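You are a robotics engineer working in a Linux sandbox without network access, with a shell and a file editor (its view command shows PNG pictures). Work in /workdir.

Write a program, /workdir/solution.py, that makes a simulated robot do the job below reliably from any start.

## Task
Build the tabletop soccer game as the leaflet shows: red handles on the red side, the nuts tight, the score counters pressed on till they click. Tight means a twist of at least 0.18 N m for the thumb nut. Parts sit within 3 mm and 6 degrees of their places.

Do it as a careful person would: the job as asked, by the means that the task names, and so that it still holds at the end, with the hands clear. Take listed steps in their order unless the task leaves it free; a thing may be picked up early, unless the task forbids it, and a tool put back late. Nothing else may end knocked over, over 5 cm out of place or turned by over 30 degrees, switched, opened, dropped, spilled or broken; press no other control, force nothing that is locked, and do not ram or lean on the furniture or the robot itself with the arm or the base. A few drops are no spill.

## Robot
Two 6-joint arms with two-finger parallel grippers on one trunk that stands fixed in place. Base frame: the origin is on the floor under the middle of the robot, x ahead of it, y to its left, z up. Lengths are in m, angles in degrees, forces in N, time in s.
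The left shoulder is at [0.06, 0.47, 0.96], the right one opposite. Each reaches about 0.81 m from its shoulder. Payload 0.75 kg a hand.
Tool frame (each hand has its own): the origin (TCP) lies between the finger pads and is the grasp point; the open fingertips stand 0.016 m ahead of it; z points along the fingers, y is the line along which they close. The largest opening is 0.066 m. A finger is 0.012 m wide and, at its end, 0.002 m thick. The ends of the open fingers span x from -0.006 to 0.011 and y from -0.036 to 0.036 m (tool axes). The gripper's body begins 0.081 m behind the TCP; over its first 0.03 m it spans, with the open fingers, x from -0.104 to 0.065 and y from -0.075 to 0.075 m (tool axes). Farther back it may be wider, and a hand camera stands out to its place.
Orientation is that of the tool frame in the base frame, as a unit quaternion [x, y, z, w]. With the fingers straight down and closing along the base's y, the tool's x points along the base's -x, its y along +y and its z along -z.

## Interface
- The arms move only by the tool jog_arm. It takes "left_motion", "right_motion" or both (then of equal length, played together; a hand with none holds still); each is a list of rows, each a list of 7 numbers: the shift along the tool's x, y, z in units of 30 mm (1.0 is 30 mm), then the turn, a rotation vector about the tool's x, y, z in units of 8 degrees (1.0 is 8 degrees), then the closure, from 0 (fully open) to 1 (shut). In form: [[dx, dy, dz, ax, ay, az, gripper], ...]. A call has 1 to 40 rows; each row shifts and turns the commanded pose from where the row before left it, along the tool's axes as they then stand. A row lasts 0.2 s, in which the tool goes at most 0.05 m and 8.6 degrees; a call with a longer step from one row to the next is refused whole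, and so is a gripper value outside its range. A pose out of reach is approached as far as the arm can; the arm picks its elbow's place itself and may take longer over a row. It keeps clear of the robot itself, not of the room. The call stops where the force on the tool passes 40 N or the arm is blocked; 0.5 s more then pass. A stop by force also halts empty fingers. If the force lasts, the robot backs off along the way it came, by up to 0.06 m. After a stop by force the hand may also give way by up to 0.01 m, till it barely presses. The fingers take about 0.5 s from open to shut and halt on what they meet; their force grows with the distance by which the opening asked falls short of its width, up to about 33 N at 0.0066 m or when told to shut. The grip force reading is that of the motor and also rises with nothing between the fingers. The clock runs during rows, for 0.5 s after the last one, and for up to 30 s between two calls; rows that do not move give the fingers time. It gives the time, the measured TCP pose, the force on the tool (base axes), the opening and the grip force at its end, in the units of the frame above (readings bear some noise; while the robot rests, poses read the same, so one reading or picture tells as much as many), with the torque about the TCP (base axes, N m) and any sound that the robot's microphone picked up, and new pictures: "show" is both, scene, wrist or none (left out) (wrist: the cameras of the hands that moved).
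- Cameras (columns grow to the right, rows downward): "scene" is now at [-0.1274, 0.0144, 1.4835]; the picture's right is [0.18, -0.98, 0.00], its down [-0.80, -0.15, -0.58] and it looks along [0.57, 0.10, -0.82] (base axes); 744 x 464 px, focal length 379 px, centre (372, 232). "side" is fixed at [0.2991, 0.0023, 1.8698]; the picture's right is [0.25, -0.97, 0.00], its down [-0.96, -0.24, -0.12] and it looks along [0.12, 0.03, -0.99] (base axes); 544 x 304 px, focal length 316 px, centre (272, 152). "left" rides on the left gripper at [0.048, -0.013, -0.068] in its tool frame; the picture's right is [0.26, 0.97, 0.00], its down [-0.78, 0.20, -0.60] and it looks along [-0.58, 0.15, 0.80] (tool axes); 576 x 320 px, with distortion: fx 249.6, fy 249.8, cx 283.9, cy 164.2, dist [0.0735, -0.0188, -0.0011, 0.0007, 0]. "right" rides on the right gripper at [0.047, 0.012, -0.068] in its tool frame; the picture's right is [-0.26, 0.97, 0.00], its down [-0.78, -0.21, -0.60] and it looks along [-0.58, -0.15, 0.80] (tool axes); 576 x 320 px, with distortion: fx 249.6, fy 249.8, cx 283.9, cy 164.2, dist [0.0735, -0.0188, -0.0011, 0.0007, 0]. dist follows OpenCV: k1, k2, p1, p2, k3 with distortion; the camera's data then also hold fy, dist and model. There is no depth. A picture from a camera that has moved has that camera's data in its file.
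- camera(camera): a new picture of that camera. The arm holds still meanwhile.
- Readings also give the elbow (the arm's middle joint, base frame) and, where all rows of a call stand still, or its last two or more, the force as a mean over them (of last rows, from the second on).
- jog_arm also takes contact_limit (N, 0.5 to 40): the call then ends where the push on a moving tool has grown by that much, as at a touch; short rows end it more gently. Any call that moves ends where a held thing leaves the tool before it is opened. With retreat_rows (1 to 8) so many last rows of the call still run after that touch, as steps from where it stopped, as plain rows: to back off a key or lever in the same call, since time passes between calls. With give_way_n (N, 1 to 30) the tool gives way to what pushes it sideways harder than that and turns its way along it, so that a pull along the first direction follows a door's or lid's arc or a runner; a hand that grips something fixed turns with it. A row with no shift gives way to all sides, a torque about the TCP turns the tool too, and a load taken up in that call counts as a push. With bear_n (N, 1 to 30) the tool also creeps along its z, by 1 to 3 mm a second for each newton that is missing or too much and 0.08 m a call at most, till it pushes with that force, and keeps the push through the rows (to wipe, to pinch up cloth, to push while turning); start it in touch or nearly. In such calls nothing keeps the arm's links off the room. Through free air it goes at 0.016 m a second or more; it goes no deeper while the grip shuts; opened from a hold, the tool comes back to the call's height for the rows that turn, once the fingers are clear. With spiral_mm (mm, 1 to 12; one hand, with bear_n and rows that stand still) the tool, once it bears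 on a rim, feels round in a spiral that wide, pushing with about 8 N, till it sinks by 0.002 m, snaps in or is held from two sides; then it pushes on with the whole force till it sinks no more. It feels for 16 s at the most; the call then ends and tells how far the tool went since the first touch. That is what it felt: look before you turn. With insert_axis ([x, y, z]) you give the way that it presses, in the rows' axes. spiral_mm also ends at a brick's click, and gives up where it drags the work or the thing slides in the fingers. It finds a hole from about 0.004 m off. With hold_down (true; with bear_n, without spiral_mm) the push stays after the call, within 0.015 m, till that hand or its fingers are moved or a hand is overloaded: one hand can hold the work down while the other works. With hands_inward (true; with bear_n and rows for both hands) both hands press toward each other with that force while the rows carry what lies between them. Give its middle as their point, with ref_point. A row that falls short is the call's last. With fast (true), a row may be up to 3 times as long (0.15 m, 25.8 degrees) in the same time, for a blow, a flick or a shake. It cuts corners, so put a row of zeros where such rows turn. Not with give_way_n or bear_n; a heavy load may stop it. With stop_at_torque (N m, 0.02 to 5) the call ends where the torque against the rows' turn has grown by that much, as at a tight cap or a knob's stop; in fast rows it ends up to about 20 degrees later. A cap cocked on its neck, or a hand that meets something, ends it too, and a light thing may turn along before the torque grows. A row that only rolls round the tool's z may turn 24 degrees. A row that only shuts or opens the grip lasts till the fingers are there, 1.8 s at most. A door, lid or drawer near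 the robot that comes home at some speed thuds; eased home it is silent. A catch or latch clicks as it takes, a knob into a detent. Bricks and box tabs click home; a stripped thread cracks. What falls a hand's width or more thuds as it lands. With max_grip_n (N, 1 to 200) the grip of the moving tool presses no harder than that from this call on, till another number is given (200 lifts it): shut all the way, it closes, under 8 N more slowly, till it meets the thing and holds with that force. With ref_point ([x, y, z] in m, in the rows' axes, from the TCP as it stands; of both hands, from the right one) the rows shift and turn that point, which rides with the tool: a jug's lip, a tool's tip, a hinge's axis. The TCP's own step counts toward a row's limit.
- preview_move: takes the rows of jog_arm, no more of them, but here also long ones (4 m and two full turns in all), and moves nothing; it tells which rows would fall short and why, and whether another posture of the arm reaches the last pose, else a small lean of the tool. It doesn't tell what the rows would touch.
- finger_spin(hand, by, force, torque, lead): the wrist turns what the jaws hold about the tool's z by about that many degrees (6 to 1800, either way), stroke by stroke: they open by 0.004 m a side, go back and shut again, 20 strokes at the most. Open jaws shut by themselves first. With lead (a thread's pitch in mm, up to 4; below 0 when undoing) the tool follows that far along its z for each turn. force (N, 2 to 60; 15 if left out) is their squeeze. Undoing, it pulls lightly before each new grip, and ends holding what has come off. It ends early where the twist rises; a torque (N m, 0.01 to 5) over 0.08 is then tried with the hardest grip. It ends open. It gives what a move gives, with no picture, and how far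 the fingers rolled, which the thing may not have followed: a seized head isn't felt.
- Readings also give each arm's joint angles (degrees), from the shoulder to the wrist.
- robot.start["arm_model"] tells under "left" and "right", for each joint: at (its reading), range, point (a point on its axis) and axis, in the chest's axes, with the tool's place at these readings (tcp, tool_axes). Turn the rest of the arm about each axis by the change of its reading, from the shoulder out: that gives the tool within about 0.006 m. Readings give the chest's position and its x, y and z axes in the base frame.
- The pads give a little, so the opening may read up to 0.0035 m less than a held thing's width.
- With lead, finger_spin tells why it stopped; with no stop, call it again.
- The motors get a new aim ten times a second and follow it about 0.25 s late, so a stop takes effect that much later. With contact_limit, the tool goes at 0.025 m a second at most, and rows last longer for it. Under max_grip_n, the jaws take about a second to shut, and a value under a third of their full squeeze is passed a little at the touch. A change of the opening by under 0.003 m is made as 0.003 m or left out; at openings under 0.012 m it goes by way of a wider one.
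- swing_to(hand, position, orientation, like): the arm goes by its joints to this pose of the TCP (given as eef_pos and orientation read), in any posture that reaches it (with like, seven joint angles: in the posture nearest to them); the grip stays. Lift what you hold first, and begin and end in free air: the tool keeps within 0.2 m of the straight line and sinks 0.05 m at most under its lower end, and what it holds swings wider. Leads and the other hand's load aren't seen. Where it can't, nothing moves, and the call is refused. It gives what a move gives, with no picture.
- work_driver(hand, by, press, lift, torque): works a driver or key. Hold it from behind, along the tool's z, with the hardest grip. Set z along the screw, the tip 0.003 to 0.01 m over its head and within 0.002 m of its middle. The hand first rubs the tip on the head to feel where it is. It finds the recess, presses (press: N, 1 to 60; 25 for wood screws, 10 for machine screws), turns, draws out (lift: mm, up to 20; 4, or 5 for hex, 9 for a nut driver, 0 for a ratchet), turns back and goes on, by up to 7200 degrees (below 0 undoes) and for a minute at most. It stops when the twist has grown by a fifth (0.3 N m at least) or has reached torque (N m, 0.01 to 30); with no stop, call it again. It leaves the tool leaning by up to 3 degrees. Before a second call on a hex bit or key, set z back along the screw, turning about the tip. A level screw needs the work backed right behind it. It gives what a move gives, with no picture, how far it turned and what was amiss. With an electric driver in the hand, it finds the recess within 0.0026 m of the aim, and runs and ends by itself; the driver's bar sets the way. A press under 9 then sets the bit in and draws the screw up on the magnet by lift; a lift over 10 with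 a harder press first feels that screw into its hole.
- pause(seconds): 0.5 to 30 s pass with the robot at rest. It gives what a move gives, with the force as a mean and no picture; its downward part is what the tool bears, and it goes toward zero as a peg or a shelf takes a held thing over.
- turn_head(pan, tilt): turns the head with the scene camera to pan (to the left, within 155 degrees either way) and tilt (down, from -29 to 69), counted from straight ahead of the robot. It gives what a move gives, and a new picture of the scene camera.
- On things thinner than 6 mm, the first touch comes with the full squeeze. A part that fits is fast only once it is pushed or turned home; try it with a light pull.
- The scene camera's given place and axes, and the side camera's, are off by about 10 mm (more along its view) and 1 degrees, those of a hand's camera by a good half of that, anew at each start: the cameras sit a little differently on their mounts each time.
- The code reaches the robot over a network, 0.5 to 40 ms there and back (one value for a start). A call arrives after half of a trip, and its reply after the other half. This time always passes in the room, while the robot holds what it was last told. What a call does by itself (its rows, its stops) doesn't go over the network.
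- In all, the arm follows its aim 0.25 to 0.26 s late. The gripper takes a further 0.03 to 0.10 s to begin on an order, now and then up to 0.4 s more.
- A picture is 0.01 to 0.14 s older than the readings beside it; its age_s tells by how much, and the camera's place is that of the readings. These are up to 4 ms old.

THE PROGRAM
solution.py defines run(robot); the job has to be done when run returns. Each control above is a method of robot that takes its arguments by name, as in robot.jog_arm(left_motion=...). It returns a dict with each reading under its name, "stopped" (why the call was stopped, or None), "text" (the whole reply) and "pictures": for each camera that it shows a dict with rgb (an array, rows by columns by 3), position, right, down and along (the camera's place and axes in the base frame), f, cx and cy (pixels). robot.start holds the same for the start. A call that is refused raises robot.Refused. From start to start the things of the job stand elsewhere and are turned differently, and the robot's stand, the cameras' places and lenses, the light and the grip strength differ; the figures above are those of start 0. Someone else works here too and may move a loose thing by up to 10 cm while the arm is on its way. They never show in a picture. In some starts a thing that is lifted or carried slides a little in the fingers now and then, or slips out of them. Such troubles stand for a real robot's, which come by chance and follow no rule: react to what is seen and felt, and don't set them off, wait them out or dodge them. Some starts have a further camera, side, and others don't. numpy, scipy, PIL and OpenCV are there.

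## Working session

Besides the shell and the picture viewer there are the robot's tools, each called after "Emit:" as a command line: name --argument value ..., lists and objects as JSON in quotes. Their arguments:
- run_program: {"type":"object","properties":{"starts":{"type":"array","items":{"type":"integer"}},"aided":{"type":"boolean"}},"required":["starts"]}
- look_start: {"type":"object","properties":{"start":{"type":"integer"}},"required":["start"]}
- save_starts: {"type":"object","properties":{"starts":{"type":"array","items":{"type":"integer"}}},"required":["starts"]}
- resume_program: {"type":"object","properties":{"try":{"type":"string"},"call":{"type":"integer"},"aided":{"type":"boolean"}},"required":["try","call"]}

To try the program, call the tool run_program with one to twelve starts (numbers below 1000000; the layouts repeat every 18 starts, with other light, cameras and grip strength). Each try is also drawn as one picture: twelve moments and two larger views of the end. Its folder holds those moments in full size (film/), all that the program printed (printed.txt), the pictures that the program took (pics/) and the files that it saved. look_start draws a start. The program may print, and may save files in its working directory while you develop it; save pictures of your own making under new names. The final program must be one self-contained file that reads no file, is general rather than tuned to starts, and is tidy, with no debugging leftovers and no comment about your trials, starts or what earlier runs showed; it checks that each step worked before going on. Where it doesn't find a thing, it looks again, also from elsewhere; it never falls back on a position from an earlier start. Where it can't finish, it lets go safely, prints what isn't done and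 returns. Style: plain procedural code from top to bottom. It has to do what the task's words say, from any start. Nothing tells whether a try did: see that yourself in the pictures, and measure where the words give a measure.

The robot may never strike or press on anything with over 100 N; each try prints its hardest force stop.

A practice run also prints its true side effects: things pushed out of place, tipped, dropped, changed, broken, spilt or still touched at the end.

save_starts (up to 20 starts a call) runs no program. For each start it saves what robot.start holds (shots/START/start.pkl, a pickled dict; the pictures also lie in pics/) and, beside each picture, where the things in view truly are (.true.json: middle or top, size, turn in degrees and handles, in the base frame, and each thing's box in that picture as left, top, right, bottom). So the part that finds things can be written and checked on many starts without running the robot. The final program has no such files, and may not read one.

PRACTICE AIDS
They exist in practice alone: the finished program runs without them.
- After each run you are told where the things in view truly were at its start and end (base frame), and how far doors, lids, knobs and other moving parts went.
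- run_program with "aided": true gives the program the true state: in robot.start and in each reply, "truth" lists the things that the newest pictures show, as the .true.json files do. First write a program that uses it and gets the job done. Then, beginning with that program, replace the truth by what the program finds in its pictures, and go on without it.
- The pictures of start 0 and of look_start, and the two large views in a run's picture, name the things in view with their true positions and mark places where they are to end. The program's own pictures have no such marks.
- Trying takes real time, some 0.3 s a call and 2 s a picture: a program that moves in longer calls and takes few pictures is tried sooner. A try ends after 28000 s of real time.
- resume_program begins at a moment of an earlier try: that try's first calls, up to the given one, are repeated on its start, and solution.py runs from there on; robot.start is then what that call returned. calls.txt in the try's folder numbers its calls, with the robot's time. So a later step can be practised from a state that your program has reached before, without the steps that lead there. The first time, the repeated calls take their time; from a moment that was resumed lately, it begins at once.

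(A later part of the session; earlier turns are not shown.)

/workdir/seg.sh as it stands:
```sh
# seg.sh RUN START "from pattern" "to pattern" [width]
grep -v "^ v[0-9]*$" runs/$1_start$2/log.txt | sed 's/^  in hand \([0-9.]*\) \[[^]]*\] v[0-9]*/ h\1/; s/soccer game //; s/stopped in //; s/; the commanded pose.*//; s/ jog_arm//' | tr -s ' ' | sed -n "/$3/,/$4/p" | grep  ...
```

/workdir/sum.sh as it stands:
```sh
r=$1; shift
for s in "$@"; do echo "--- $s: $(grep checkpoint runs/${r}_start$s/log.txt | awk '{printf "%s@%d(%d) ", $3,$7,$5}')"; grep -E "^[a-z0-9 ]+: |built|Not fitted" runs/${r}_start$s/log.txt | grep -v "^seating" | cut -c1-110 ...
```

Emit:
run_program --starts '[81,85,76,73,72,74,75,77,80,83,86,89]' --aided true

```text
start 81: the program ran to its end; ended at 4265 s after 2883 calls; force stops 0; side effects: none; picture: runs/044_start81/film.png
truly, at the start (base frame, m): soccer game box middle [0.515, 0.13, 0.784], turned -96.0 degrees; red keeper rod middle [0.559, 0.434, 0.787], turned -81.0 degrees; blue striker rod middle [0.543, 0.539, 0.787], turned -81.0 degrees; red striker rod middle [0.567, 0.379, 0.787], turned -81.0 degrees; blue keeper rod middle [0.551, 0.485, 0.787], turned -81.0 degrees; red goal middle [0.66, -0.176, 0.783], turned 83.0 degrees; top rail middle [0.535, -0.248, 0.762], turned 0.0 degrees; blue goal middle [0.529, -0.174, 0.783], turned -90.0 degrees; top rail middle [0.553, -0.338, 0.757], turned 15.0 degrees; red score counter middle [0.364, -0.113, 0.754], turned 169.0 degrees; thumb nut middle [0.658, -0.076, 0.755], turned 40.0 degrees; thumb nut middle [0.61, -0.097, 0.755], turned -90.0 degrees; blue score counter middle [0.432, -0.146, 0.756], turned 43.0 degrees; thumb nut middle [0.55,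 -0.097, 0.755], turned -90.0 degrees; thumb nut middle [0.494, -0.086, 0.755], turned 5.0 degrees; soccer parts board middle [0.535, -0.2, 0.748], turned -90.0 degrees
truly, at the end (base frame, m): soccer game box middle [0.42, 0.134, 0.784], turned -90.0 degrees; red keeper rod middle [0.4, 0.229, 0.785], turned -90.0 degrees; blue striker rod middle [0.44, 0.164, 0.785], turned 90.0 degrees; red striker rod middle [0.399, 0.101, 0.785], turned -91.0 degrees; blue keeper rod middle [0.44, 0.04, 0.785], turned 90.0 degrees; red goal middle [0.421, 0.277, 0.785], turned -90.0 degrees; top rail middle [0.34, 0.134, 0.814], turned 90.0 degrees; blue goal middle [0.421, -0.01, 0.785], turned 90.0 degrees; top rail middle [0.501, 0.134, 0.814], turned -90.0 degrees; red score counter middle [0.421, 0.277, 0.828], turned -91.0 degrees; thumb nut middle [0.502, 0.259, 0.827], turned -23.0 degrees; thumb nut middle [0.34, 0.259, 0.827], turned -100.0 degrees; blue score counter middle [0.421, -0.01, 0.828], turned 90.0 degrees; thumb nut middle [0.501, 0.009, 0.827], turned -94.0 degrees; thumb nut middle [0.339, 0.009, 0.827], turned -4.0 degrees; rod rack middle [0.558, 0.46, 0.772], turned -81.0 degrees

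start 85: the program ran to its end; ended at 3567 s after 2386 calls; force stops 0; side effects: none; picture: runs/044_start85/film.png
truly, at the start (base frame, m): soccer game box middle [0.533, 0.122, 0.784], turned -145.0 degrees; red keeper rod middle [0.498, 0.4, 0.787], turned -90.0 degrees; blue striker rod middle [0.498, 0.507, 0.787], turned -90.0 degrees; red striker rod middle [0.498, 0.345, 0.787], turned -90.0 degrees; blue keeper rod middle [0.498, 0.452, 0.787], turned -90.0 degrees; red goal middle [0.645, -0.207, 0.783], turned 35.0 degrees; top rail middle [0.472, -0.292, 0.762], turned -1.0 degrees; blue goal middle [0.529, -0.224, 0.783], turned -90.0 degrees; top rail middle [0.556, -0.357, 0.762], turned 4.0 degrees; red score counter middle [0.366, -0.145, 0.755], turned 163.0 degrees; thumb nut middle [0.693, -0.113, 0.752], turned 27.0 degrees; thumb nut middle [0.536, -0.155, 0.755], turned -14.0 degrees; blue score counter middle [0.415, -0.222, 0.762], turned -90.0 degrees; thumb nut middle [0.434, -0.185, 0.755], turned 7.0 degrees; thumb nut middle [0.641, -0.311, 0.755], turned 92.0 degrees; rod rack middle [0.501, 0.426, 0.772], turned -90.0 degrees
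truly, at the end (base frame, m): soccer game box middle [0.442, 0.077, 0.784], turned -100.0 degrees; red keeper rod middle [0.439, 0.176, 0.785], turned -100.0 degrees; blue striker rod middle [0.467, 0.104, 0.785], turned 80.0 degrees; red striker rod middle [0.418, 0.051, 0.785], turned -100.0 degrees; blue keeper rod middle [0.445, -0.022, 0.785], turned 80.0 degrees; red goal middle [0.467, 0.219, 0.785], turned -100.0 degrees; top rail middle [0.522, 0.064, 0.814], turned 80.0 degrees; blue goal middle [0.419, -0.064, 0.785], turned 80.0 degrees; top rail middle [0.362, 0.091, 0.814], turned 80.0 degrees; red score counter middle [0.467, 0.219, 0.828], turned -99.0 degrees; thumb nut middle [0.543, 0.187, 0.827], turned -24.0 degrees; thumb nut middle [0.501, -0.06, 0.827], turned 3.0 degrees; blue score counter middle [0.419, -0.064, 0.828], turned 80.0 degrees; thumb nut middle [0.341, -0.032, 0.827], turned -48.0 degrees; thumb nut middle [0.383, 0.214, 0.827], turned 174.0 degrees; rod rack middle [0.501, 0.426, 0.772], turned -90.0 degrees

start 76: the program ran to its end; ended at 3513 s after 2323 calls; force stops 0; side effects: none; picture: runs/044_start76/film.png
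truly, at the start (base frame, m): soccer game box middle [0.525, 0.04, 0.784], turned -86.0 degrees; red keeper rod middle [0.469, 0.348, 0.787], turned -81.0 degrees; blue striker rod middle [0.453, 0.454, 0.787], turned -81.0 degrees; red striker rod middle [0.478, 0.294, 0.787], turned -81.0 degrees; blue keeper rod middle [0.461, 0.399, 0.787], turned -81.0 degrees; red goal middle [0.622, -0.265, 0.783], turned -59.0 degrees; top rail middle [0.48, -0.343, 0.762], turned 0.0 degrees; blue goal middle [0.491, -0.291, 0.783], turned -78.0 degrees; top rail middle [0.479, -0.397, 0.762], turned 0.0 degrees; red score counter middle [0.362, -0.169, 0.756], turned 27.0 degrees; thumb nut middle [0.613, -0.176, 0.755], turned 83.0 degrees; thumb nut middle [0.55, -0.174, 0.755], turned 85.0 degrees; blue score counter middle [0.361, -0.266, 0.762], turned -90.0 degrees; thumb nut middle [0.496, -0.192, 0.755], turned -90.0 degrees; thumb nut middle [0.436, -0.191, 0.755], turned -90.0 degrees; soccer parts board middle [0.48, -0.295, 0.748], turned -90.0 degrees
truly, at the end (base frame, m): soccer game box middle [0.371, 0.019, 0.784], turned -89.0 degrees; red keeper rod middle [0.351, 0.112, 0.785], turned -90.0 degrees; blue striker rod middle [0.392, 0.049, 0.785], turned 90.0 degrees; red striker rod middle [0.352, -0.014, 0.785], turned -90.0 degrees; blue keeper rod middle [0.393, -0.078, 0.785], turned 90.0 degrees; red goal middle [0.371, 0.163, 0.785], turned -89.0 degrees; top rail middle [0.289, 0.02, 0.814], turned 91.0 degrees; blue goal middle [0.373, -0.125, 0.785], turned 91.0 degrees; top rail middle [0.452, 0.021, 0.814], turned 91.0 degrees; red score counter middle [0.371, 0.163, 0.828], turned -89.0 degrees; thumb nut middle [0.451, 0.145, 0.827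], turned 16.0 degrees; thumb nut middle [0.289, 0.144, 0.827], turned 78.0 degrees; blue score counter middle [0.373, -0.125, 0.828], turned 91.0 degrees; thumb nut middle [0.453, -0.105, 0.827], turned 82.0 degrees; thumb nut middle [0.291, -0.106, 0.827], turned -57.0 degrees; rod rack middle [0.469, 0.374, 0.772], turned -81.0 degrees

start 73: the program ran to its end; ended at 3425 s after 2314 calls; force stops 0; side effects: none; picture: runs/044_start73/film.png
truly, at the start (base frame, m): soccer game box middle [0.482, 0.033, 0.784], turned -90.0 degrees; red keeper rod middle [0.457, 0.32, 0.787], turned -86.0 degrees; blue striker rod middle [0.406, 0.467, 0.775], turned 96.0 degrees; red striker rod middle [0.46, 0.265, 0.787], turned -86.0 degrees; blue keeper rod middle [0.453, 0.372, 0.787], turned -86.0 degrees; red goal middle [0.606, -0.265, 0.783], turned 170.0 degrees; top rail middle [0.465, -0.353, 0.762], turned 177.0 degrees; blue goal middle [0.468, -0.272, 0.783], turned 22.0 degrees; top rail middle [0.485, -0.402, 0.762], turned 0.0 degrees; red score counter middle [0.333, -0.161, 0.753], turned 90.0 degrees; thumb nut middle [0.383, -0.281, 0.755], turned 178.0 degrees; thumb nut middle [0.56, -0.197, 0.755], turned -90.0 degrees; blue score counter middle [0.311, -0.283, 0.754], turned -157.0 degrees; thumb nut middle [0.39, -0.198, 0.755], turned -8.0 degrees; thumb nut middle [0.652, -0.117, 0.747], turned 164.0 degrees; soccer parts board middle [0.485, -0.3, 0.748], turned -90.0 degrees
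truly, at the end (base frame, m): soccer game box middle [0.379, 0.015, 0.784], turned -89.0 degrees; red keeper rod middle [0.356, 0.112, 0.785], turned -90.0 degrees; blue striker rod middle [0.399, 0.049, 0.785], turned 90.0 degrees; red striker rod middle [0.359, -0.015, 0.785], turned -89.0 degrees; blue keeper rod middle [0.401, -0.081, 0.785], turned 90.0 degrees; red goal middle [0.378, 0.159, 0.785], turned -90.0 degrees; top rail middle [0.459, 0.017, 0.814], turned -89.0 degrees; blue goal middle [0.381, -0.128, 0.785], turned 91.0 degrees; top rail middle [0.298, 0.016, 0.814], turned 90.0 degrees; red score counter middle [0.378, 0.159, 0.828], turned -89.0 degrees; thumb nut middle [0.299, -0.11, 0.827], turned 105.0 degrees; thumb nut middle [0.461, -0.109, 0.827], turned 123.0 degrees; blue score counter middle [0.381, -0.128, 0.828], turned -89.0 degrees; thumb nut middle [0.296, 0.14, 0.827], turned 55.0 degrees; thumb nut middle [0.458, 0.141, 0.827], turned 124.0 degrees; rod rack middle [0.458, 0.346, 0.772], turned -86.0 degrees

start 72: the program ran to its end; ended at 4570 s after 3069 calls; force stops 0; side effects: none; picture: runs/044_start72/film.png
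truly, at the start (base frame, m): soccer game box middle [0.532, 0.03, 0.784], turned 1.0 degrees; red keeper rod middle [0.502, 0.374, 0.787], turned -88.0 degrees; blue striker rod middle [0.499, 0.48, 0.787], turned -88.0 degrees; red striker rod middle [0.503, 0.318, 0.787], turned -88.0 degrees; blue keeper rod middle [0.501, 0.425, 0.787], turned -88.0 degrees; red goal middle [0.631, -0.212, 0.783], turned 84.0 degrees; top rail middle [0.532, -0.301, 0.762], turned 1.0 degrees; blue goal middle [0.525, -0.227, 0.783], turned -89.0 degrees; top rail middle [0.533, -0.355, 0.762], turned 1.0 degrees; red score counter middle [0.359, -0.136, 0.753], turned -179.0 degrees; thumb nut middle [0.704, -0.211, 0.751], turned -79.0 degrees; thumb nut middle [0.605, -0.149, 0.755], turned -89.0 degrees; blue score counter middle [0.411, -0.125, 0.756], turned 127.0 degrees; thumb nut middle [0.545, -0.15, 0.755], turned -89.0 degrees; thumb nut middle [0.478, -0.13, 0.755], turned 53.0 degrees; soccer parts board middle [0.532, -0.253, 0.748], turned -89.0 degrees
truly, at the end (base frame, m): soccer game box middle [0.422, 0.083, 0.784], turned 89.0 degrees; red keeper rod middle [0.441, -0.015, 0.785], turned 89.0 degrees; blue striker rod middle [0.402, 0.054, 0.785], turned -91.0 degrees; red striker rod middle [0.444, 0.116, 0.785], turned 89.0 degrees; blue keeper rod middle [0.403, 0.18, 0.785], turned -92.0 degrees; red goal middle [0.419, -0.061, 0.785], turned 89.0 degrees; top rail middle [0.341, 0.086, 0.814], turned 89.0 degrees; blue goal middle [0.426, 0.227, 0.785], turned -91.0 degrees; top rail middle [0.503, 0.082, 0.814], turned 89.0 degrees; red score counter middle [0.419, -0.061, 0.828], turned -91.0 degrees; thumb nut middle [0.344, 0.21, 0.827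], turned -42.0 degrees; thumb nut middle [0.506, 0.206, 0.827], turned -170.0 degrees; blue score counter middle [0.426, 0.227, 0.828], turned 89.0 degrees; thumb nut middle [0.5, -0.044, 0.827], turned -71.0 degrees; thumb nut middle [0.338, -0.04, 0.827], turned 120.0 degrees; rod rack middle [0.505, 0.399, 0.772], turned -88.0 degrees

start 74: the program ran to its end; ended at 3260 s after 2220 calls; force stops 0; side effects: none; picture: runs/044_start74/film.png
truly, at the start (base frame, m): soccer game box middle [0.459, 0.1, 0.784], turned -169.0 degrees; red keeper rod middle [0.507, 0.398, 0.787], turned -78.0 degrees; blue striker rod middle [0.398, 0.567, 0.748], turned 86.0 degrees; red striker rod middle [0.518, 0.344, 0.787], turned -78.0 degrees; blue keeper rod middle [0.496, 0.449, 0.787], turned -78.0 degrees; red goal middle [0.646, -0.217, 0.783], turned -179.0 degrees; top rail middle [0.625, -0.295, 0.757], turned 173.0 degrees; blue goal middle [0.557, -0.154, 0.783], turned 176.0 degrees; top rail middle [0.496, -0.38, 0.757], turned 12.0 degrees; red score counter middle [0.406, -0.156, 0.756], turned 83.0 degrees; thumb nut middle [0.641, -0.123, 0.755], turned -101.0 degrees; thumb nut middle [0.372, -0.216, 0.755], turned -134.0 degrees; blue score counter middle [0.386, -0.262, 0.756], turned -45.0 degrees; thumb nut middle [0.366, -0.31, 0.755], turned -101.0 degrees; thumb nut middle [0.328, -0.112, 0.751], turned 6.0 degrees; soccer parts board middle [0.485, -0.25, 0.748], turned -90.0 degrees
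truly, at the end (base frame, m): soccer game box middle [0.402, 0.076, 0.784], turned -100.0 degrees; red keeper rod middle [0.398, 0.175, 0.785], turned -100.0 degrees; blue striker rod middle [0.427, 0.105, 0.785], turned 80.0 degrees; red striker rod middle [0.375, 0.047, 0.785], turned -100.0 degrees; blue keeper rod middle [0.404, -0.022, 0.785], turned 80.0 degrees; red goal middle [0.427, 0.217, 0.785], turned -100.0 degrees; top rail middle [0.321, 0.091, 0.814], turned -100.0 degrees; blue goal middle [0.377, -0.065, 0.785], turned 80.0 degrees; top rail middle [0.482, 0.062, 0.814], turned 80.0 degrees; red score counter middle [0.427, 0.217, 0.828], turned -99.0 degrees; thumb nut middle [0.503, 0.185, 0.827], turned -24.0 degrees; thumb nut middle [0.46, -0.061, 0.827], turned -127.0 degrees; blue score counter middle [0.377, -0.065, 0.828], turned -100.0 degrees; thumb nut middle [0.3, -0.033, 0.827], turned -116.0 degrees; thumb nut middle [0.343, 0.213, 0.827], turned -79.0 degrees; rod rack middle [0.505, 0.424, 0.772], turned -78.0 degrees

start 75: the program ran to its end; ended at 3746 s after 2601 calls; force stops 0; side effects: none; picture: runs/044_start75/film.png
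truly, at the start (base frame, m): soccer game box middle [0.485, 0.033, 0.784], turned -4.0 degrees; red keeper rod middle [0.511, 0.349, 0.787], turned -83.0 degrees; blue striker rod middle [0.497, 0.455, 0.787], turned -83.0 degrees; red striker rod middle [0.517, 0.294, 0.787], turned -83.0 degrees; blue keeper rod middle [0.504, 0.4, 0.787], turned -83.0 degrees; red goal middle [0.593, -0.274, 0.783], turned -90.0 degrees; top rail middle [0.485, -0.348, 0.762], turned 0.0 degrees; blue goal middle [0.438, -0.259, 0.783], turned -99.0 degrees; top rail middle [0.52, -0.414, 0.762], turned -170.0 degrees; red score counter middle [0.363, -0.18, 0.756], turned 113.0 degrees; thumb nut middle [0.575, -0.178, 0.755], turned -173.0 degrees; thumb nut middle [0.659, -0.322, 0.751], turned -105.0 degrees; blue score counter middle [0.34, -0.254, 0.756], turned 135.0 degrees; thumb nut middle [0.495, -0.162, 0.752], turned 18.0 degrees; thumb nut middle [0.428, -0.176, 0.755], turned -114.0 degrees; soccer parts board middle [0.485, -0.3, 0.748], turned -90.0 degrees
truly, at the end (base frame, m): soccer game box middle [0.394, 0.037, 0.784], turned 81.0 degrees; red keeper rod middle [0.399, -0.057, 0.785], turned 82.0 degrees; blue striker rod middle [0.367, 0.011, 0.785], turned -99.0 degrees; red striker rod middle [0.419, 0.068, 0.785], turned 81.0 degrees; blue keeper rod middle [0.388, 0.136, 0.785], turned -99.0 degrees; red goal middle [0.372, -0.104, 0.785], turned 81.0 degrees; top rail middle [0.475, 0.026, 0.814], turned 81.0 degrees; blue goal middle [0.414, 0.18, 0.785], turned -98.0 degrees; top rail middle [0.314, 0.05, 0.814], turned -99.0 degrees; red score counter middle [0.372, -0.104, 0.828], turned 82.0 degrees; thumb nut middle [0.295, -0.074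, 0.827], turned 152.0 degrees; thumb nut middle [0.332, 0.173, 0.827], turned -141.0 degrees; blue score counter middle [0.414, 0.18, 0.828], turned 82.0 degrees; thumb nut middle [0.493, 0.149, 0.827], turned -84.0 degrees; thumb nut middle [0.455, -0.098, 0.827], turned -55.0 degrees; rod rack middle [0.511, 0.375, 0.772], turned -83.0 degrees

start 77: the program ran to its end; ended at 3310 s after 2258 calls; force stops 0; side effects: none; picture: runs/044_start77/film.png
truly, at the start (base frame, m): soccer game box middle [0.45, 0.147, 0.784], turned -85.0 degrees; red keeper rod middle [0.402, 0.43, 0.787], turned -88.0 degrees; blue striker rod middle [0.399, 0.537, 0.787], turned -88.0 degrees; red striker rod middle [0.404, 0.375, 0.787], turned -88.0 degrees; blue keeper rod middle [0.4, 0.482, 0.787], turned -88.0 degrees; red goal middle [0.618, -0.179, 0.781], turned 84.0 degrees; top rail middle [0.435, -0.248, 0.762], turned 0.0 degrees; blue goal middle [0.429, -0.174, 0.783], turned -90.0 degrees; top rail middle [0.526, -0.323, 0.761], turned 165.0 degrees; red score counter middle [0.402, -0.213, 0.756], turned 66.0 degrees; thumb nut middle [0.586, -0.073, 0.755], turned 92.0 degrees; thumb nut middle [0.59, -0.124, 0.755], turned 159.0 degrees; blue score counter middle [0.298, -0.14, 0.756], turned -84.0 degrees; thumb nut middle [0.445, -0.127, 0.755], turned 2.0 degrees; thumb nut middle [0.52, -0.074, 0.755], turned 55.0 degrees; soccer parts board middle [0.435, -0.2, 0.748], turned -90.0 degrees
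truly, at the end (base frame, m): soccer game box middle [0.367, 0.145, 0.784], turned -92.0 degrees; red keeper rod middle [0.348, 0.242, 0.785], turned -92.0 degrees; blue striker rod middle [0.387, 0.174, 0.785], turned 88.0 degrees; red striker rod middle [0.346, 0.115, 0.785], turned -92.0 degrees; blue keeper rod middle [0.382, 0.047, 0.785], turned 88.0 degrees; red goal middle [0.372, 0.288, 0.785], turned -92.0 degrees; top rail middle [0.447, 0.143, 0.814], turned 88.0 degrees; blue goal middle [0.362, 0.001, 0.785], turned 88.0 degrees; top rail middle [0.286, 0.148, 0.814], turned -92.0 degrees; red score counter middle [0.372, 0.288, 0.828], turned -92.0 degrees; thumb nut middle [0.452, 0.267, 0.827], turned -2.0 degrees; thumb nut middle [0.29, 0.273, 0.827], turned 95.0 degrees; blue score counter middle [0.362, 0.001, 0.828], turned -92.0 degrees; thumb nut middle [0.281, 0.023, 0.827], turned -95.0 degrees; thumb nut middle [0.443, 0.017, 0.827], turned 26.0 degrees; rod rack middle [0.405, 0.456, 0.772], turned -88.0 degrees

start 80: the program ran to its end; ended at 3210 s after 2200 calls; force stops 0; side effects: none; picture: runs/044_start80/film.png
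truly, at the start (base frame, m): soccer game box middle [0.482, 0.022, 0.784], turned 154.0 degrees; red keeper rod middle [0.488, 0.336, 0.787], turned -91.0 degrees; blue striker rod middle [0.491, 0.442, 0.787], turned -91.0 degrees; red striker rod middle [0.487, 0.281, 0.787], turned -91.0 degrees; blue keeper rod middle [0.489, 0.387, 0.787], turned -91.0 degrees; red goal middle [0.593, -0.274, 0.783], turned -90.0 degrees; top rail middle [0.485, -0.348, 0.762], turned 0.0 degrees; blue goal middle [0.486, -0.267, 0.783], turned -171.0 degrees; top rail middle [0.515, -0.411, 0.762], turned 176.0 degrees; red score counter middle [0.365, -0.2, 0.762], turned -90.0 degrees; thumb nut middle [0.62, -0.197, 0.755], turned -90.0 degrees; thumb nut middle [0.311, -0.251, 0.749], turned -27.0 degrees; blue score counter middle [0.397, -0.237, 0.756], turned 80.0 degrees; thumb nut middle [0.448, -0.178, 0.755], turned 114.0 degrees; thumb nut middle [0.566, -0.225, 0.755], turned -18.0 degrees; soccer parts board middle [0.485, -0.3, 0.748], turned -90.0 degrees
truly, at the end (base frame, m): soccer game box middle [0.36, 0.028, 0.784], turned 90.0 degrees; red keeper rod middle [0.381, -0.068, 0.785], turned 90.0 degrees; blue striker rod middle [0.341, -0.002, 0.785], turned -90.0 degrees; red striker rod middle [0.38, 0.058, 0.785], turned 90.0 degrees; blue keeper rod middle [0.341, 0.125, 0.785], turned -90.0 degrees; red goal middle [0.362, -0.115, 0.785], turned 90.0 degrees; top rail middle [0.28, 0.029, 0.814], turned 90.0 degrees; blue goal middle [0.36, 0.172, 0.785], turned -90.0 degrees; top rail middle [0.44, 0.028, 0.814], turned -89.0 degrees; red score counter middle [0.362, -0.115, 0.828], turned -89.0 degrees; thumb nut middle [0.278, 0.153,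 0.827], turned -74.0 degrees; thumb nut middle [0.28, -0.097, 0.827], turned -1.0 degrees; blue score counter middle [0.36, 0.172, 0.828], turned -89.0 degrees; thumb nut middle [0.442, -0.096, 0.827], turned -117.0 degrees; thumb nut middle [0.44, 0.154, 0.827], turned 109.0 degrees; rod rack middle [0.492, 0.361, 0.772], turned -91.0 degrees

start 83: the program ran to its end; ended at 3509 s after 2416 calls; force stops 0; side effects: none; picture: runs/044_start83/film.png
truly, at the start (base frame, m): soccer game box middle [0.469, 0.032, 0.784], turned -176.0 degrees; red keeper rod middle [0.512, 0.32, 0.787], turned -91.0 degrees; blue striker rod middle [0.513, 0.427, 0.787], turned -91.0 degrees; red striker rod middle [0.511, 0.265, 0.787], turned -91.0 degrees; blue keeper rod middle [0.512, 0.371, 0.787], turned -91.0 degrees; red goal middle [0.592, -0.268, 0.783], turned -89.0 degrees; top rail middle [0.595, -0.338, 0.76], turned 177.0 degrees; blue goal middle [0.478, -0.27, 0.783], turned -89.0 degrees; top rail middle [0.437, -0.419, 0.76], turned -9.0 degrees; red score counter middle [0.376, -0.167, 0.756], turned 109.0 degrees; thumb nut middle [0.618, -0.191, 0.755], turned -89.0 degrees; thumb nut middle [0.311, -0.188, 0.752], turned 81.0 degrees; blue score counter middle [0.363, -0.257, 0.756], turned -35.0 degrees; thumb nut middle [0.498, -0.193, 0.755], turned -89.0 degrees; thumb nut middle [0.56, -0.212, 0.755], turned 161.0 degrees; soccer parts board middle [0.485, -0.296, 0.748], turned -89.0 degrees
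truly, at the end (base frame, m): soccer game box middle [0.37, 0.028, 0.784], turned -91.0 degrees; red keeper rod middle [0.352, 0.121, 0.785], turned -91.0 degrees; blue striker rod middle [0.39, 0.057, 0.785], turned 89.0 degrees; red striker rod middle [0.349, -0.005, 0.785], turned -91.0 degrees; blue keeper rod middle [0.389, -0.07, 0.785], turned 89.0 degrees; red goal middle [0.374, 0.172, 0.785], turned -91.0 degrees; top rail middle [0.289, 0.031, 0.814], turned -91.0 degrees; blue goal middle [0.367, -0.115, 0.785], turned 89.0 degrees; top rail middle [0.451, 0.026, 0.814], turned 88.0 degrees; red score counter middle [0.374, 0.172, 0.828], turned -91.0 degrees; thumb nut middle [0.292, 0.155, 0.827], turned -79.0 degrees; thumb nut middle [0.454, 0.151, 0.827], turned -122.0 degrees; blue score counter middle [0.367, -0.115, 0.828], turned -91.0 degrees; thumb nut middle [0.286, -0.095, 0.827], turned -63.0 degrees; thumb nut middle [0.448, -0.099, 0.827], turned -24.0 degrees; rod rack middle [0.515, 0.346, 0.772], turned -91.0 degrees

start 86: the program ran to its end; ended at 3679 s after 2458 calls; force stops 0; side effects: none; picture: runs/044_start86/film.png
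truly, at the start (base frame, m): soccer game box middle [0.445, 0.08, 0.784], turned -90.0 degrees; red keeper rod middle [0.413, 0.375, 0.787], turned -99.0 degrees; blue striker rod middle [0.43, 0.48, 0.787], turned -99.0 degrees; red striker rod middle [0.404, 0.32, 0.787], turned -99.0 degrees; blue keeper rod middle [0.421, 0.426, 0.787], turned -99.0 degrees; red goal middle [0.533, -0.221, 0.783], turned -18.0 degrees; top rail middle [0.435, -0.298, 0.762], turned 0.0 degrees; blue goal middle [0.429, -0.226, 0.783], turned 99.0 degrees; top rail middle [0.435, -0.352, 0.762], turned 0.0 degrees; red score counter middle [0.351, -0.126, 0.756], turned 101.0 degrees; thumb nut middle [0.57, -0.147, 0.755], turned -90.0 degrees; thumb nut middle [0.51, -0.147, 0.755], turned -90.0 degrees; blue score counter middle [0.291, -0.231, 0.756], turned -7.0 degrees; thumb nut middle [0.61, -0.303, 0.749], turned -121.0 degrees; thumb nut middle [0.335, -0.195, 0.755], turned -98.0 degrees; soccer parts board middle [0.435, -0.25, 0.748], turned -90.0 degrees
truly, at the end (base frame, m): soccer game box middle [0.372, 0.094, 0.784], turned -108.0 degrees; red keeper rod middle [0.38, 0.193, 0.785], turned -108.0 degrees; blue striker rod middle [0.4, 0.117, 0.785], turned 72.0 degrees; red striker rod middle [0.343, 0.068, 0.785], turned -107.0 degrees; blue keeper rod middle [0.362, -0.004, 0.785], turned 73.0 degrees; red goal middle [0.415, 0.232, 0.785], turned -107.0 degrees; top rail middle [0.295, 0.118, 0.814], turned 73.0 degrees; blue goal middle [0.328, -0.042, 0.785], turned 72.0 degrees; top rail middle [0.449, 0.071, 0.814], turned -108.0 degrees; red score counter middle [0.415, 0.232, 0.828], turned 72.0 degrees; thumb nut middle [0.332, 0.238, 0.827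], turned -36.0 degrees; thumb nut middle [0.411, -0.049, 0.827], turned -61.0 degrees; blue score counter middle [0.328, -0.042, 0.828], turned 72.0 degrees; thumb nut middle [0.487, 0.189, 0.827], turned 161.0 degrees; thumb nut middle [0.257, 0.0, 0.827], turned -157.0 degrees; rod rack middle [0.42, 0.4, 0.772], turned -99.0 degrees

start 89: the program ran to its end; ended at 3897 s after 2580 calls; force stops 0; side effects: none; picture: runs/044_start89/film.png
truly, at the start (base frame, m): soccer game box middle [0.557, 0.076, 0.784], turned -91.0 degrees; red keeper rod middle [0.525, 0.378, 0.787], turned -98.0 degrees; blue striker rod middle [0.54, 0.484, 0.787], turned -98.0 degrees; red striker rod middle [0.517, 0.324, 0.787], turned -98.0 degrees; blue keeper rod middle [0.532, 0.429, 0.787], turned -98.0 degrees; red goal middle [0.614, -0.217, 0.783], turned -6.0 degrees; top rail middle [0.539, -0.298, 0.762], turned 2.0 degrees; blue goal middle [0.531, -0.224, 0.783], turned -88.0 degrees; top rail middle [0.585, -0.366, 0.762], turned 6.0 degrees; red score counter middle [0.417, -0.119, 0.754], turned 114.0 degrees; thumb nut middle [0.681, -0.25, 0.755], turned -132.0 degrees; thumb nut middle [0.678, -0.108, 0.752], turned 97.0 degrees; blue score counter middle [0.377, -0.258, 0.756], turned -177.0 degrees; thumb nut middle [0.697, -0.165, 0.755], turned -18.0 degrees; thumb nut middle [0.586, -0.141, 0.755], turned -4.0 degrees; soccer parts board middle [0.537, -0.25, 0.748], turned -88.0 degrees
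truly, at the end (base frame, m): soccer game box middle [0.417, 0.067, 0.784], turned -91.0 degrees; red keeper rod middle [0.399, 0.165, 0.785], turned -91.0 degrees; blue striker rod middle [0.437, 0.101, 0.785], turned 89.0 degrees; red striker rod middle [0.397, 0.035, 0.785], turned -91.0 degrees; blue keeper rod middle [0.437, -0.03, 0.785], turned 89.0 degrees; red goal middle [0.419, 0.211, 0.785], turned -91.0 degrees; top rail middle [0.337, 0.07, 0.814], turned 89.0 degrees; blue goal middle [0.415, -0.076, 0.785], turned 89.0 degrees; top rail middle [0.497, 0.067, 0.814], turned 89.0 degrees; red score counter middle [0.419, 0.211, 0.828], turned 89.0 degrees; thumb nut middle [0.496, -0.059, 0.827], turned -96.0 degrees; thumb nut middle [0.5, 0.191, 0.827], turned -32.0 degrees; blue score counter middle [0.415, -0.076, 0.828], turned 89.0 degrees; thumb nut middle [0.338, 0.194, 0.827], turned -25.0 degrees; thumb nut middle [0.334, -0.056, 0.827], turned 0.0 degrees; rod rack middle [0.532, 0.403, 0.772], turned -98.0 degrees
```

```bash
cd /workdir; sh sum.sh 044 81 85 76 73 72 74 75 77 80 83 86 89 | sed 's/^\(--- [0-9]*\):.*/\1/'; grep -l "truly" runs/044_start81/*.txt runs/*.txt 2>/dev/null
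```

```text
--- 81
      1 nut 2: the fingers haven't closed on it
      1 The game is built.
--- 85
      1 rail 2: the arm was stopped: stopped in row 8 (right hand): the held thing left the tool; the commanded pose i
      1 The game is built.
--- 76
      1 rail 2: the arm was stopped: stopped in row 5 (right hand): the held thing left the tool; the commanded pose i
      1 rail 1: the arm was stopped: stopped in row 6 (right hand): the held thing left the tool; the commanded pose i
      1 The game is built.
--- 73
      1 red goal: it isn't where it was
      1 The game is built.
--- 72
      1 box: the fingers don't get down beside it
      1 nut 4: the fingers don't get down beside it
      4 blue counter: the fingers haven't closed on it
      1 The game is built.
--- 74
      1 The game is built.
--- 75
      1 The game is built.
--- 77
      1 The game is built.
--- 80
      1 red keeper rod: the arm was stopped: a row fell short
      1 The game is built.
--- 83
      1 The game is built.
--- 86
      1 blue keeper rod: the arm was stopped: stopped in row 5 (left hand): the held thing left the tool; the commande
      1 red counter: the fingers don't get down beside it
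      1 The game is built.
--- 89
      1 The game is built.
```

View /workdir/runs/044_start72/film.png

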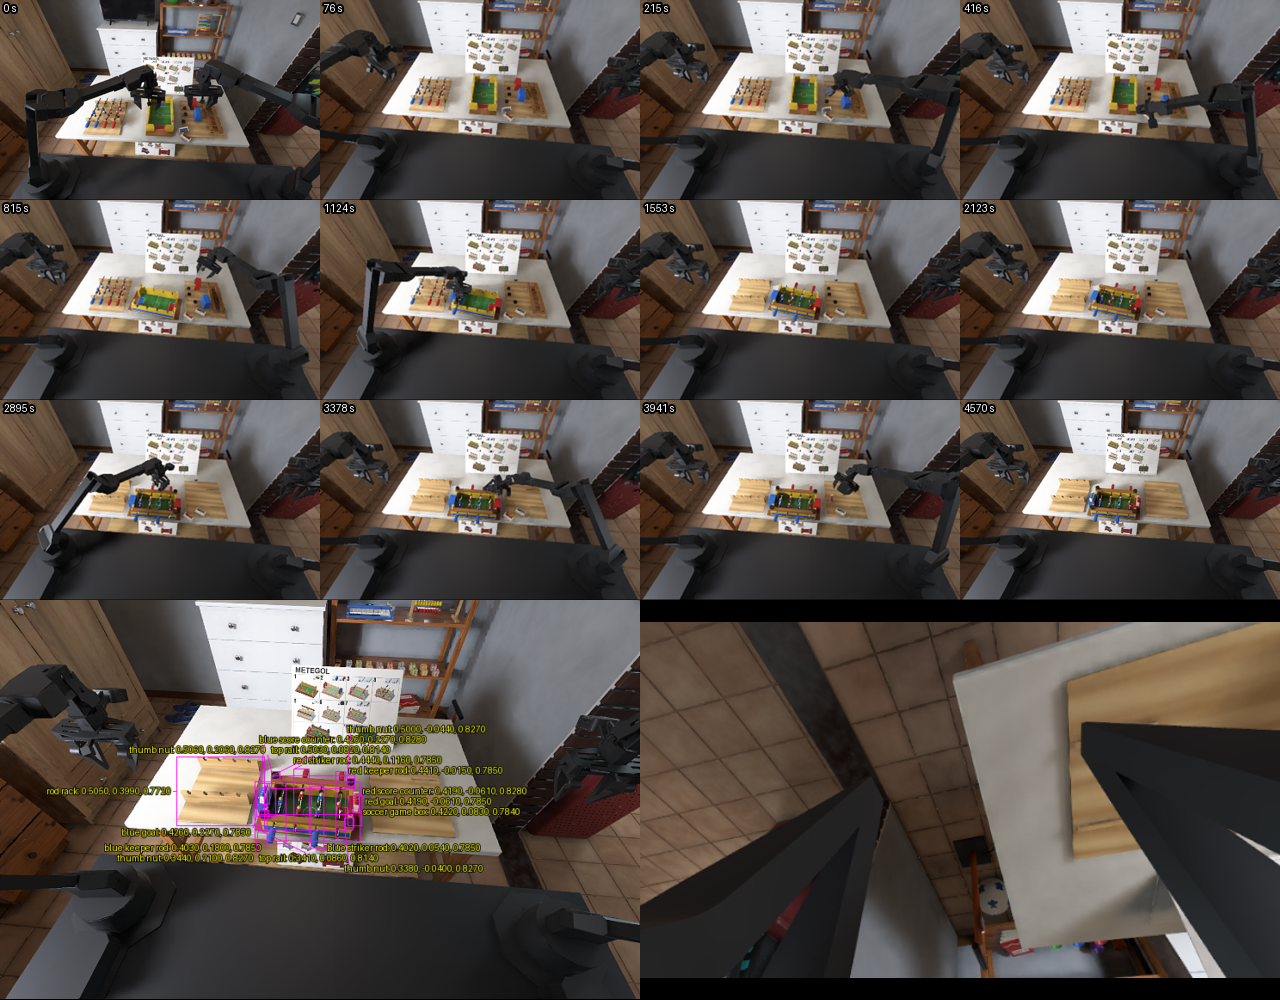

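```bash
cd /workdir; sh seg.sh 044 72 "checkpoint red_counter" "checkpoint blue_counter" 140 | grep -vE "^ (press|settle)" | head -110; grep checkpoint runs/044_start72/log.txt | tail -8
```

```text
== checkpoint red_counter call 2732 clock 4058.7 cpu 492
look blue counter 1.22 (391.0 -207.6 755.3 yaw 86.2 tilt 90.7)
seating blue counter: across 453.8 above -78.9
plan blue counter right 6.3 0.0 41 50 w60 (504.3 27.3 820.0 yaw -1.8 tilt 0.0) False
 hover 1.19 [ 1. 0.2 -1.1 -0.4 0.1 0.1]
 feel -1.5/1 -2.4/2 -2.9/3 -1.4/3 -2.1/3 -1.8/2 -2.2/3 -2.9/3 drift [-2.3 -0.7]
 lower [-3.4 -0.9 -0.3]
 feel -0.7/2 -0.9/3 -0.6/3 -0.7/2 0.3/3 -0.1/3 -0.1/2 0.6/3 drift [-1. -0.3]
 lower [0.9 0.6 0.9]
 down [ 0.9 0.6 0.9 -0. 0.5 0.2] [-6.5, -1.9, 2.8]
 shut 0.0594 [-7.2, -2.9, 4.2]
 h1.08 settle 2 1.0 0.09
 feel -0.2/0 -0.1/3 1.9/4 3.8/4 drift [ 0.8 -0.4]
 lower [ 1.1 -0.6 -0.1]
 set down
 TRUE 2790 blue score counter [0.5 0.03 0.83] 178.0 0 moved 194
look blue counter 1.22 (505.3 26.6 819.1 yaw -2.9 tilt 0.4)
 seen box 1.74 (424.9 83.6 739.7 yaw 88.4 tilt 0.3) [-0. -1. -0.]
seating blue counter: across 224.8 above 4.7
plan blue counter left 0.5 0.3 20 20 w16 (429.0 227.5 814.0 yaw 88.4 tilt 0.0) True
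 hover 1.09 [ 0.4 0.9 -0.8 -0.5 -0.3 -0.1]
 feel 1.9/3 1.9/3 1.0/1 3.1/2 0.6/2 2.2/2 2.7/2 3.0/2 drift [-0.2 -0.2]
 lower [ 0.1 0.8 -0.6]
 down [ 0.1 0.8 -0.6 -0.2 -0.1 -0. ] [2.4, -1.9, 2.3]
 TRUE 2816 top rail [0.34 0.09 0.81] 88.0 0 moved 4
 TRUE 2816 top rail [0.5 0.08 0.81] 89.0 0 moved 4
blue counter: the fingers haven't closed on it
look blue counter 1.19 (506.0 27.5 819.3 yaw -2.8 tilt 0.9)
 seen box 1.66 (425.5 84.4 740.4 yaw 88.2 tilt 0.1) [1. 1. 0.]
seating blue counter: across 224.8 above 5.1
plan blue counter left 0.6 0.2 31 30 w16 (429.9 228.3 814.0 yaw 88.2 tilt 0.0) True
 hover 1.3 [-0.8 -1. 0.3 0.6 -0.5 0.3]
 feel -0.0/3 0.6/2 0.1/3 -0.3/2 1.0/3 -2.6/2 drift [-0.9 1. ]
 lower [-1.8 1.9 -3.4]
 feel -5.5/2 -6.2/1 drift [-3.9 2.9]
 lower [-3.5 2.3 0.7]
 feel 1.0/3 -0.7/2 0.2/2 -1.2/2 0.0/4 -2.0/3 drift [-2.1 0.5]
 lower [ 2.6 -2. -2.1]
 down [ 2.6 -2. -2.1 0.4 0.8 -0.1] [-1.3, 0.1, 2.6]
 TRUE 2863 blue striker rod [0.4 0.05 0.79] -91.0 11 moved 4
 TRUE 2863 thumb nut [0.51 0.21 0.83] -170.0 0 moved 4
 TRUE 2863 thumb nut [ 0.5 -0.04 0.83] -71.0 0 moved 4
blue counter: the fingers haven't closed on it
look blue counter 1.22 (507.4 26.8 820.6 yaw -2.4 tilt 0.5)
 seen box 1.61 (427.2 82.9 739.7 yaw 88.5 tilt 0.2) [ 2. -1. -0.]
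seating blue counter: across 224.7 above 7.2
plan blue counter left 2.5 0.3 20 20 w16 (431.0 226.9 814.0 yaw 88.5 tilt 0.0) True
 hover 1.09 [ 0.8 0. -1. -0.9 -2.2 -0.2]
 feel -1.8/2 -1.4/2 -0.9/2 -1.5/2 -3.6/2 drift [-1.8 1.4]
 lower [-1.5 1.1 -1.1]
 down [-1.5 1.1 -1.1 0.6 0.4 -0.1] [-1.2, 1.3, 1.7]
blue counter: the fingers haven't closed on it
look blue counter 1.25 (507.4 27.1 819.7 yaw -2.4 tilt 0.6)
 seen box 1.71 (426.8 83.6 740.4 yaw 88.5 tilt 0.0) [-0. 1. 0.]
seating blue counter: across 224.9 above 5.5
plan blue counter left 2.6 0.3 31 30 w16 (430.6 227.6 814.0 yaw 88.5 tilt 0.0) True
 hover 1.34 [-0.6 -1.1 -0.2 0.8 -0.4 -0.1]
 feel 1.5/1 1.8/2 -1.3/2 0.6/2 -0.6/1 0.9/2 1.8/2 0.5/2 drift [-1.5 0.6]
 lower [-1.6 -1.7 -1.1]
 down [-1.6 -1.7 -1.1 -0.1 0.3 -0.3] [3.1, -1.9, 1.8]
blue counter: the fingers haven't closed on it
look blue counter 1.23 (506.1 26.5 819.0 yaw -2.4 tilt 1.4)
 seen box 1.47 (425.8 83.3 740.1 yaw 88.3 tilt 0.1) [-1. -0. 0.]
 seen board 1.52 (539.5 -255.9 739.5 yaw -89.4 tilt 0.1) [ 5. -1. -1.]
seating blue counter: across 225.2 above 5.4
plan blue counter left 4.2 0.3 30 30 w60 (508.3 134.9 820.0 yaw 178.3 tilt 0.0) False
 hover 1.14 [-0.7 0.7 -1.1 0.2 1.1 0.1]
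 feel -1.3/2 0.5/2 -0.6/3 0.4/3 1.0/2 -1.8/2 -1.9/2 -2.6/0 drift [0.6 0.8]
 lower [ 0.2 -0. -1. ]
 down [ 0.2 -0. -1. 0.5 0.3 -0.2] [-5.5, 7.4, 0.4]
 shut 0.0594 [-5.6, 7.2, 0.6]
 h1.15 settle 2 0.8 0.13
 feel -0.8/2 1.1/5 3.2/4 drift [ 0. -0.]
 lower [0.4 0.4 2.7]
 set down
 TRUE 2969 blue score counter [0.51 0.13 0.83] 179.0 0 moved 107
look blue counter 1.19 (510.1 133.7 818.6 yaw 178.4 tilt 1.3)
 seen box 1.46 (425.6 83.4 739.7 yaw 88.4 tilt 0.2) [-0. 0. -0.]
seating blue counter: across 127.2 above 5.5
plan blue counter left 0.0 0.0 1 0 w16 (429.6 227.3 814.0 yaw 88.4 tilt 0.0) True
 hover 1.2 [-0.1 0.7 -1.1 -2.8 0.6 0.4]
 feel 1.3/2 0.9/2 1.1/2 -0.3/1 0.4/3 0.7/2 drift [-1. 1.6]
 lower [-1.8 1.8 0.7]
 feel -2.2/3 -1.1/3 -0.2/2 -0.8/2 -1.7/2 drift [-1.5 1.5]
 lower [-0.8 0.6 -0.3]
 down [-0.8 0.6 -0.3 0.4 0.2 0.1] [-3.2, 2.5, 1.6]
 shut 0.0148 [-6.2, 4.5, 1.5]
 h1.02 goal 1.84 [ 0.5 0.6 -1.3 -0. 0. 0. ]
 h1.0 goal 1.84 [ 0.3 -0.2 0.2 0. -0. 0. ]
 feel 1.8/1 2.0/4 3.4/10 drift [-0.2 0.5]
 h0.99 goal 1.76 [-0.2 0.2 1.1 0.1 -0.1 -0.1]
 try [-3.4 -0.8] landed [-2.3 1. 0. ] bias [ 0.1 -0.4 -0.7] [ 0.2 -0. 0.1]
 feel 0.3/2 0.2/1 0.5/3 drift [-0.6 0.5]
 h0.98 goal 1.72 [-0.2 -0. 0.8 0. -0.4 -0.3]
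 try [0. 0.] landed [ 0.6 0.3 -4.7] bias [ 0.1 -0.4 -0.7] [0.4 0.7 0.4]
 [3032] ['heard: snap']
 TRUE 3034 blue score counter [0.43 0.23 0.83] 89.0 0 moved 123
look blue counter 1.04 (430.2 228.6 813.6 yaw 88.5 tilt 1.4)
 seen box 1.44 (426.3 83.3 739.5 yaw 88.5 tilt 0.1) [ 1. -0. -0.]
seating blue counter: across 1.3 above -0.2
== checkpoint blue_counter call 3039 clock 4498.3 cpu 530
== checkpoint nut_3 call 2107 clock 3254.7 cpu 436
== checkpoint nut_4 call 2589 clock 3860.4 cpu 469
== checkpoint red_counter call 2732 clock 4058.7 cpu 492
== checkpoint blue_counter call 3039 clock 4498.3 cpu 530
== checkpoint red_keeper_rod call 3045 clock 4513.8 cpu 535
== checkpoint blue_keeper_rod call 3051 clock 4534.7 cpu 537
== checkpoint red_striker_rod call 3055 clock 4542.3 cpu 542
== checkpoint blue_striker_rod call 3059 clock 4552.6 cpu 545
```

```bash
cd /workdir; f() { grep -v "^ v[0-9]*$" runs/044_start$1/log.txt | tr -s ' ' | grep -B$3 -A$4 "$2" | cut -c1-170; echo ======; }; f 81 "haven't closed" 10 8; f 80 "row fell short" 10 6;  f 86 "don't get down" 14 8; f 72 "box: the fingers don't" 14 6; f 72 "nut 4: the fingers don't" 14 6
```

```text
 TRUE 1117 top rail [0.5 0.14 0.81] -89.0 0 moved 4
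 stroke 28 borne 0.02 -1 4 2 -3 -3 -8 -6 -5 -6 | 0.0253 [ 0.2 0.2 0.9 -0.1 -0.2 0.2]
 nut left 20 1.67 (499.5 17.5 825.6 yaw 79.7 tilt 2.0)
 settle 1 1.1 0.35
 TRUE 1133 red striker rod [0.4 0.11 0.79] -89.0 11 moved 4
 TRUE 1133 blue keeper rod [0.44 0.04 0.79] 91.0 11 moved 4
 TRUE 1133 blue goal [ 0.42 -0.01 0.79] 91.0 0 moved 4
 stroke 27 borne -0.01 -8 -1 -8 -5 -3 -3 -3 -12 -3 | 0.0258 [-0.2 0.6 0.5 0.2 -0. 0. ]
 nut left 20 1.68 (500.8 18.3 825.4 yaw 79.7 tilt 2.0)
 settle 3 10.8 0.70
nut 2: the fingers haven't closed on it
look nut 2 1.77 (499.9 19.5 824.1 yaw 79.7 tilt 1.4)
 seen box 1.5 (416.1 140.5 740.5 yaw -88.7 tilt 0.4) [2. 2. 1.]
look box 1.5 (416.1 140.5 740.5 yaw -88.7 tilt 0.4)
seating nut 2: across 1.7 above 3.3
 nut left 20 1.69 (501.6 18.5 825.1 yaw 79.7 tilt 1.3)
 settle 3 1.3 0.33
 TRUE 1179 soccer game box [0.42 0.14 0.78] -89.0 0 moved 4
 stroke 27 borne -0.02 -8 -2 -5 -2 -3 1 0 -5 1 | 0.0252 [-0.7 -0.7 -0.5 -0. -0. 0.3]
======
 centre [ 0.7 0.2 -0.8 -0.2 -0.1 0.1]
 TRUE 341 blue keeper rod [0.34 0.12 0.79] -90.0 9 moved 303
look blue keeper rod 1.24 (364.7 125.5 795.1 yaw -89.2 tilt 7.4)
 seen box 1.54 (364.4 30.5 740.5 yaw 90.7 tilt 0.2) [ 0. -0. 0.]
seating blue keeper rod: across 1.3 above -1.5
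== checkpoint blue_keeper_rod call 346 clock 710.7 cpu 150
look red keeper rod 1.28 (503.5 342.0 796.5 yaw -90.1 tilt 12.1)
seating red keeper rod: across 505.5 above -0.1
plan red keeper rod left 1.1 0.0 32 30 w8 (365.6 -64.5 796.0 yaw 90.7 tilt 0.0) True
['left_eef_pos: [0.5108, 0.3169, 0.9789]', 'left_ft_force: [-20.0, 8.0, -10.7]', 'left hand out of reach, approached as far as the arm can: ro']
red keeper rod: the arm was stopped: a row fell short
look red keeper rod 1.25 (503.3 342.3 795.5 yaw -90.1 tilt 13.6)
 seen box 1.54 (364.6 30.4 740.6 yaw 90.7 tilt 0.3) [0. 0. 1.]
look box 1.54 (364.6 30.4 740.6 yaw 90.7 tilt 0.3)
seating red keeper rod: across 505.6 above -1.5
plan red keeper rod left 1.8 0.0 30 18 w8 (365.7 -64.6 796.0 yaw 90.7 tilt 0.0) True
 hover 1.29 [ 0.5 0.5 0.9 -2.8 0.5 -0.4]
======
look red counter 1.22 (344.6 -113.1 755.1 yaw -165.0 tilt 91.7)
seating red counter: across 370.0 above -78.6
plan red counter right 6.4 0.0 42 50 w60 (441.0 47.3 820.0 yaw 13.2 tilt 0.0) False
 hover 1.22 [ 0.4 -0.8 -0.9 1.4 -2.3 -0.4]
 settle 2 0.3 0.14
 feel -0.1/3 0.7/2 1.0/3 1.0/2 0.5/2 2.4/2 3.9/2 3.8/2 drift [3.2 2.3]
 lower [3.1 2.3 7.6]
 settle 0 0.7 0.25
 feel 1.0/2 2.2/2 2.0/2 2.3/2 2.8/3 2.0/3 3.3/3 4.8/5 drift [1.2 1.7]
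 lower [-1.3 -0.6 10.7]
 settle 0 0.4 0.26
 feel -0.1/2 1.0/2 0.7/2 0.8/3 1.1/3 1.3/3 2.7/3 4.4/5 drift [0.4 1.9]
 lower [-1. 0.6 10.8]
 down [-1. 0.6 10.8 0.3 -0.1 0.1] [-5.2, -2.9, 5.0]
red counter: the fingers don't get down beside it
look red counter 1.33 (347.5 -113.0 755.0 yaw -161.7 tilt 91.4)
 seen box 1.41 (373.8 95.3 740.7 yaw -106.9 tilt 0.2) [ 3. -1. 1.]
look box 1.41 (373.8 95.3 740.7 yaw -106.9 tilt 0.2)
seating red counter: across 368.2 above -80.3
plan red counter right 7.3 0.0 51 40 w60 (435.7 20.1 820.0 yaw 163.1 tilt 0.0) False
 hover 1.06 [-1.3 0.6 -1.1 3.5 0.5 -0. ]
 settle 2 0.4 0.22
 feel 1.7/3 1.4/3 1.0/2 1.1/3 0.2/4 0.5/4 0.5/3 0.2/3 drift [-0.8 -0.4]
======
look blue counter 1.27 (428.1 -122.4 756.1 yaw -54.2 tilt 94.3)
 forget nut 4 (397.2 -61.5 754.1 yaw 85.1 tilt 111.4)
aside blue counter right 2.0 35 30 w60 (414.6 -168.4 757.2 yaw -58.4 tilt 90.0)
 hover 1.23 [ 0. -1. -1.8 -0.4 0.4 -0.6]
 settle 3 0.8 0.21
 feel 1.9/1 2.1/2 2.5/3 1.2/3 0.6/2 0.9/3 2.6/3 3.8/4 drift [0.8 1. ]
 lower [ 1.2 0.4 11.5]
 settle 3 1.9 0.41
 feel 0.4/3 0.8/3 0.7/4 0.6/3 -0.9/2 0.2/3 -0.6/3 -0.6/2 drift [1.5 2.2]
 lower [ 1.2 2.8 -1. ]
 settle 3 0.7 0.23
 feel -1.3/3 -0.8/3 0.0/2 0.7/3 1.3/3 1.7/3 1.6/4 3.2/5 drift [1.9 3.4]
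 lower [ 0.8 1. 11.3]
 down [ 0.8 1. 11.3 0.1 0. 0.2] [-3.2, -2.4, 4.9]
box: the fingers don't get down beside it
look box 1.57 (535.2 29.9 739.0 yaw 0.4 tilt 0.0)
drag to (446.0 80.0 740.0 yaw 82.0 tilt 0.0) 26 reach 0.611 ['blue counter', 'nut 1']
look blue counter 1.34 (428.1 -121.0 756.0 yaw 112.1 tilt 92.9)
aside blue counter right 2.6 6 10 w28 (390.5 -208.4 757.1 yaw -29.5 tilt 90.0)
 hover 1.19 [ 0. -0.4 0.2 2.8 -0.4 1. ]
 settle 0 0.9 0.17
======
look box 1.35 (422.9 81.7 740.1 yaw 89.1 tilt 0.1)
seating nut 4: across 241.1 above -0.2
plan nut 4 left 0.7 0.1 14 10 w27 (343.8 207.9 820.0 yaw -60.9 tilt 0.0) True
 hover 1.72 [-0.7 -0.2 -0.5 4.1 3.1 -0.1]
 settle 2 0.3 0.19
 feel -3.5/-0 1.0/-1 1.7/-0 2.7/-1 3.0/-1 8.6/-2 drift [ 0.3 -0. ]
 lower [ 0.5 -0.2 8.9]
 settle 3 4.0 0.21
 feel 1.4/-2 3.5/-3 6.8/-0 drift [-0.6 0.4]
 lower [-1.8 0.4 16.7]
 settle 3 3.3 0.40
 feel 13.4/-2 drift [ 2.1 -2. ]
 lower [ 3.8 -2.6 26.6]
 down [ 3.8 -2.6 26.6 -0.7 -0.9 0.2] [-5.2, 4.9, -1.6]
nut 4: the fingers don't get down beside it
look nut 4 1.89 (505.5 29.2 819.1 yaw -46.4 tilt 1.8)
 seen box 1.42 (422.8 82.5 739.9 yaw 89.0 tilt 0.1) [ 0. 1. -0.]
look box 1.42 (422.8 82.5 739.9 yaw 89.0 tilt 0.1)
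seating nut 4: across 241.9 above -1.0
plan nut 4 left 1.7 0.2 14 15 w27 (344.0 208.9 820.0 yaw -61.0 tilt 0.0) True
 hover 1.69 [-0.3 -0.4 0.2 -1.1 0.9 0. ]
======
```

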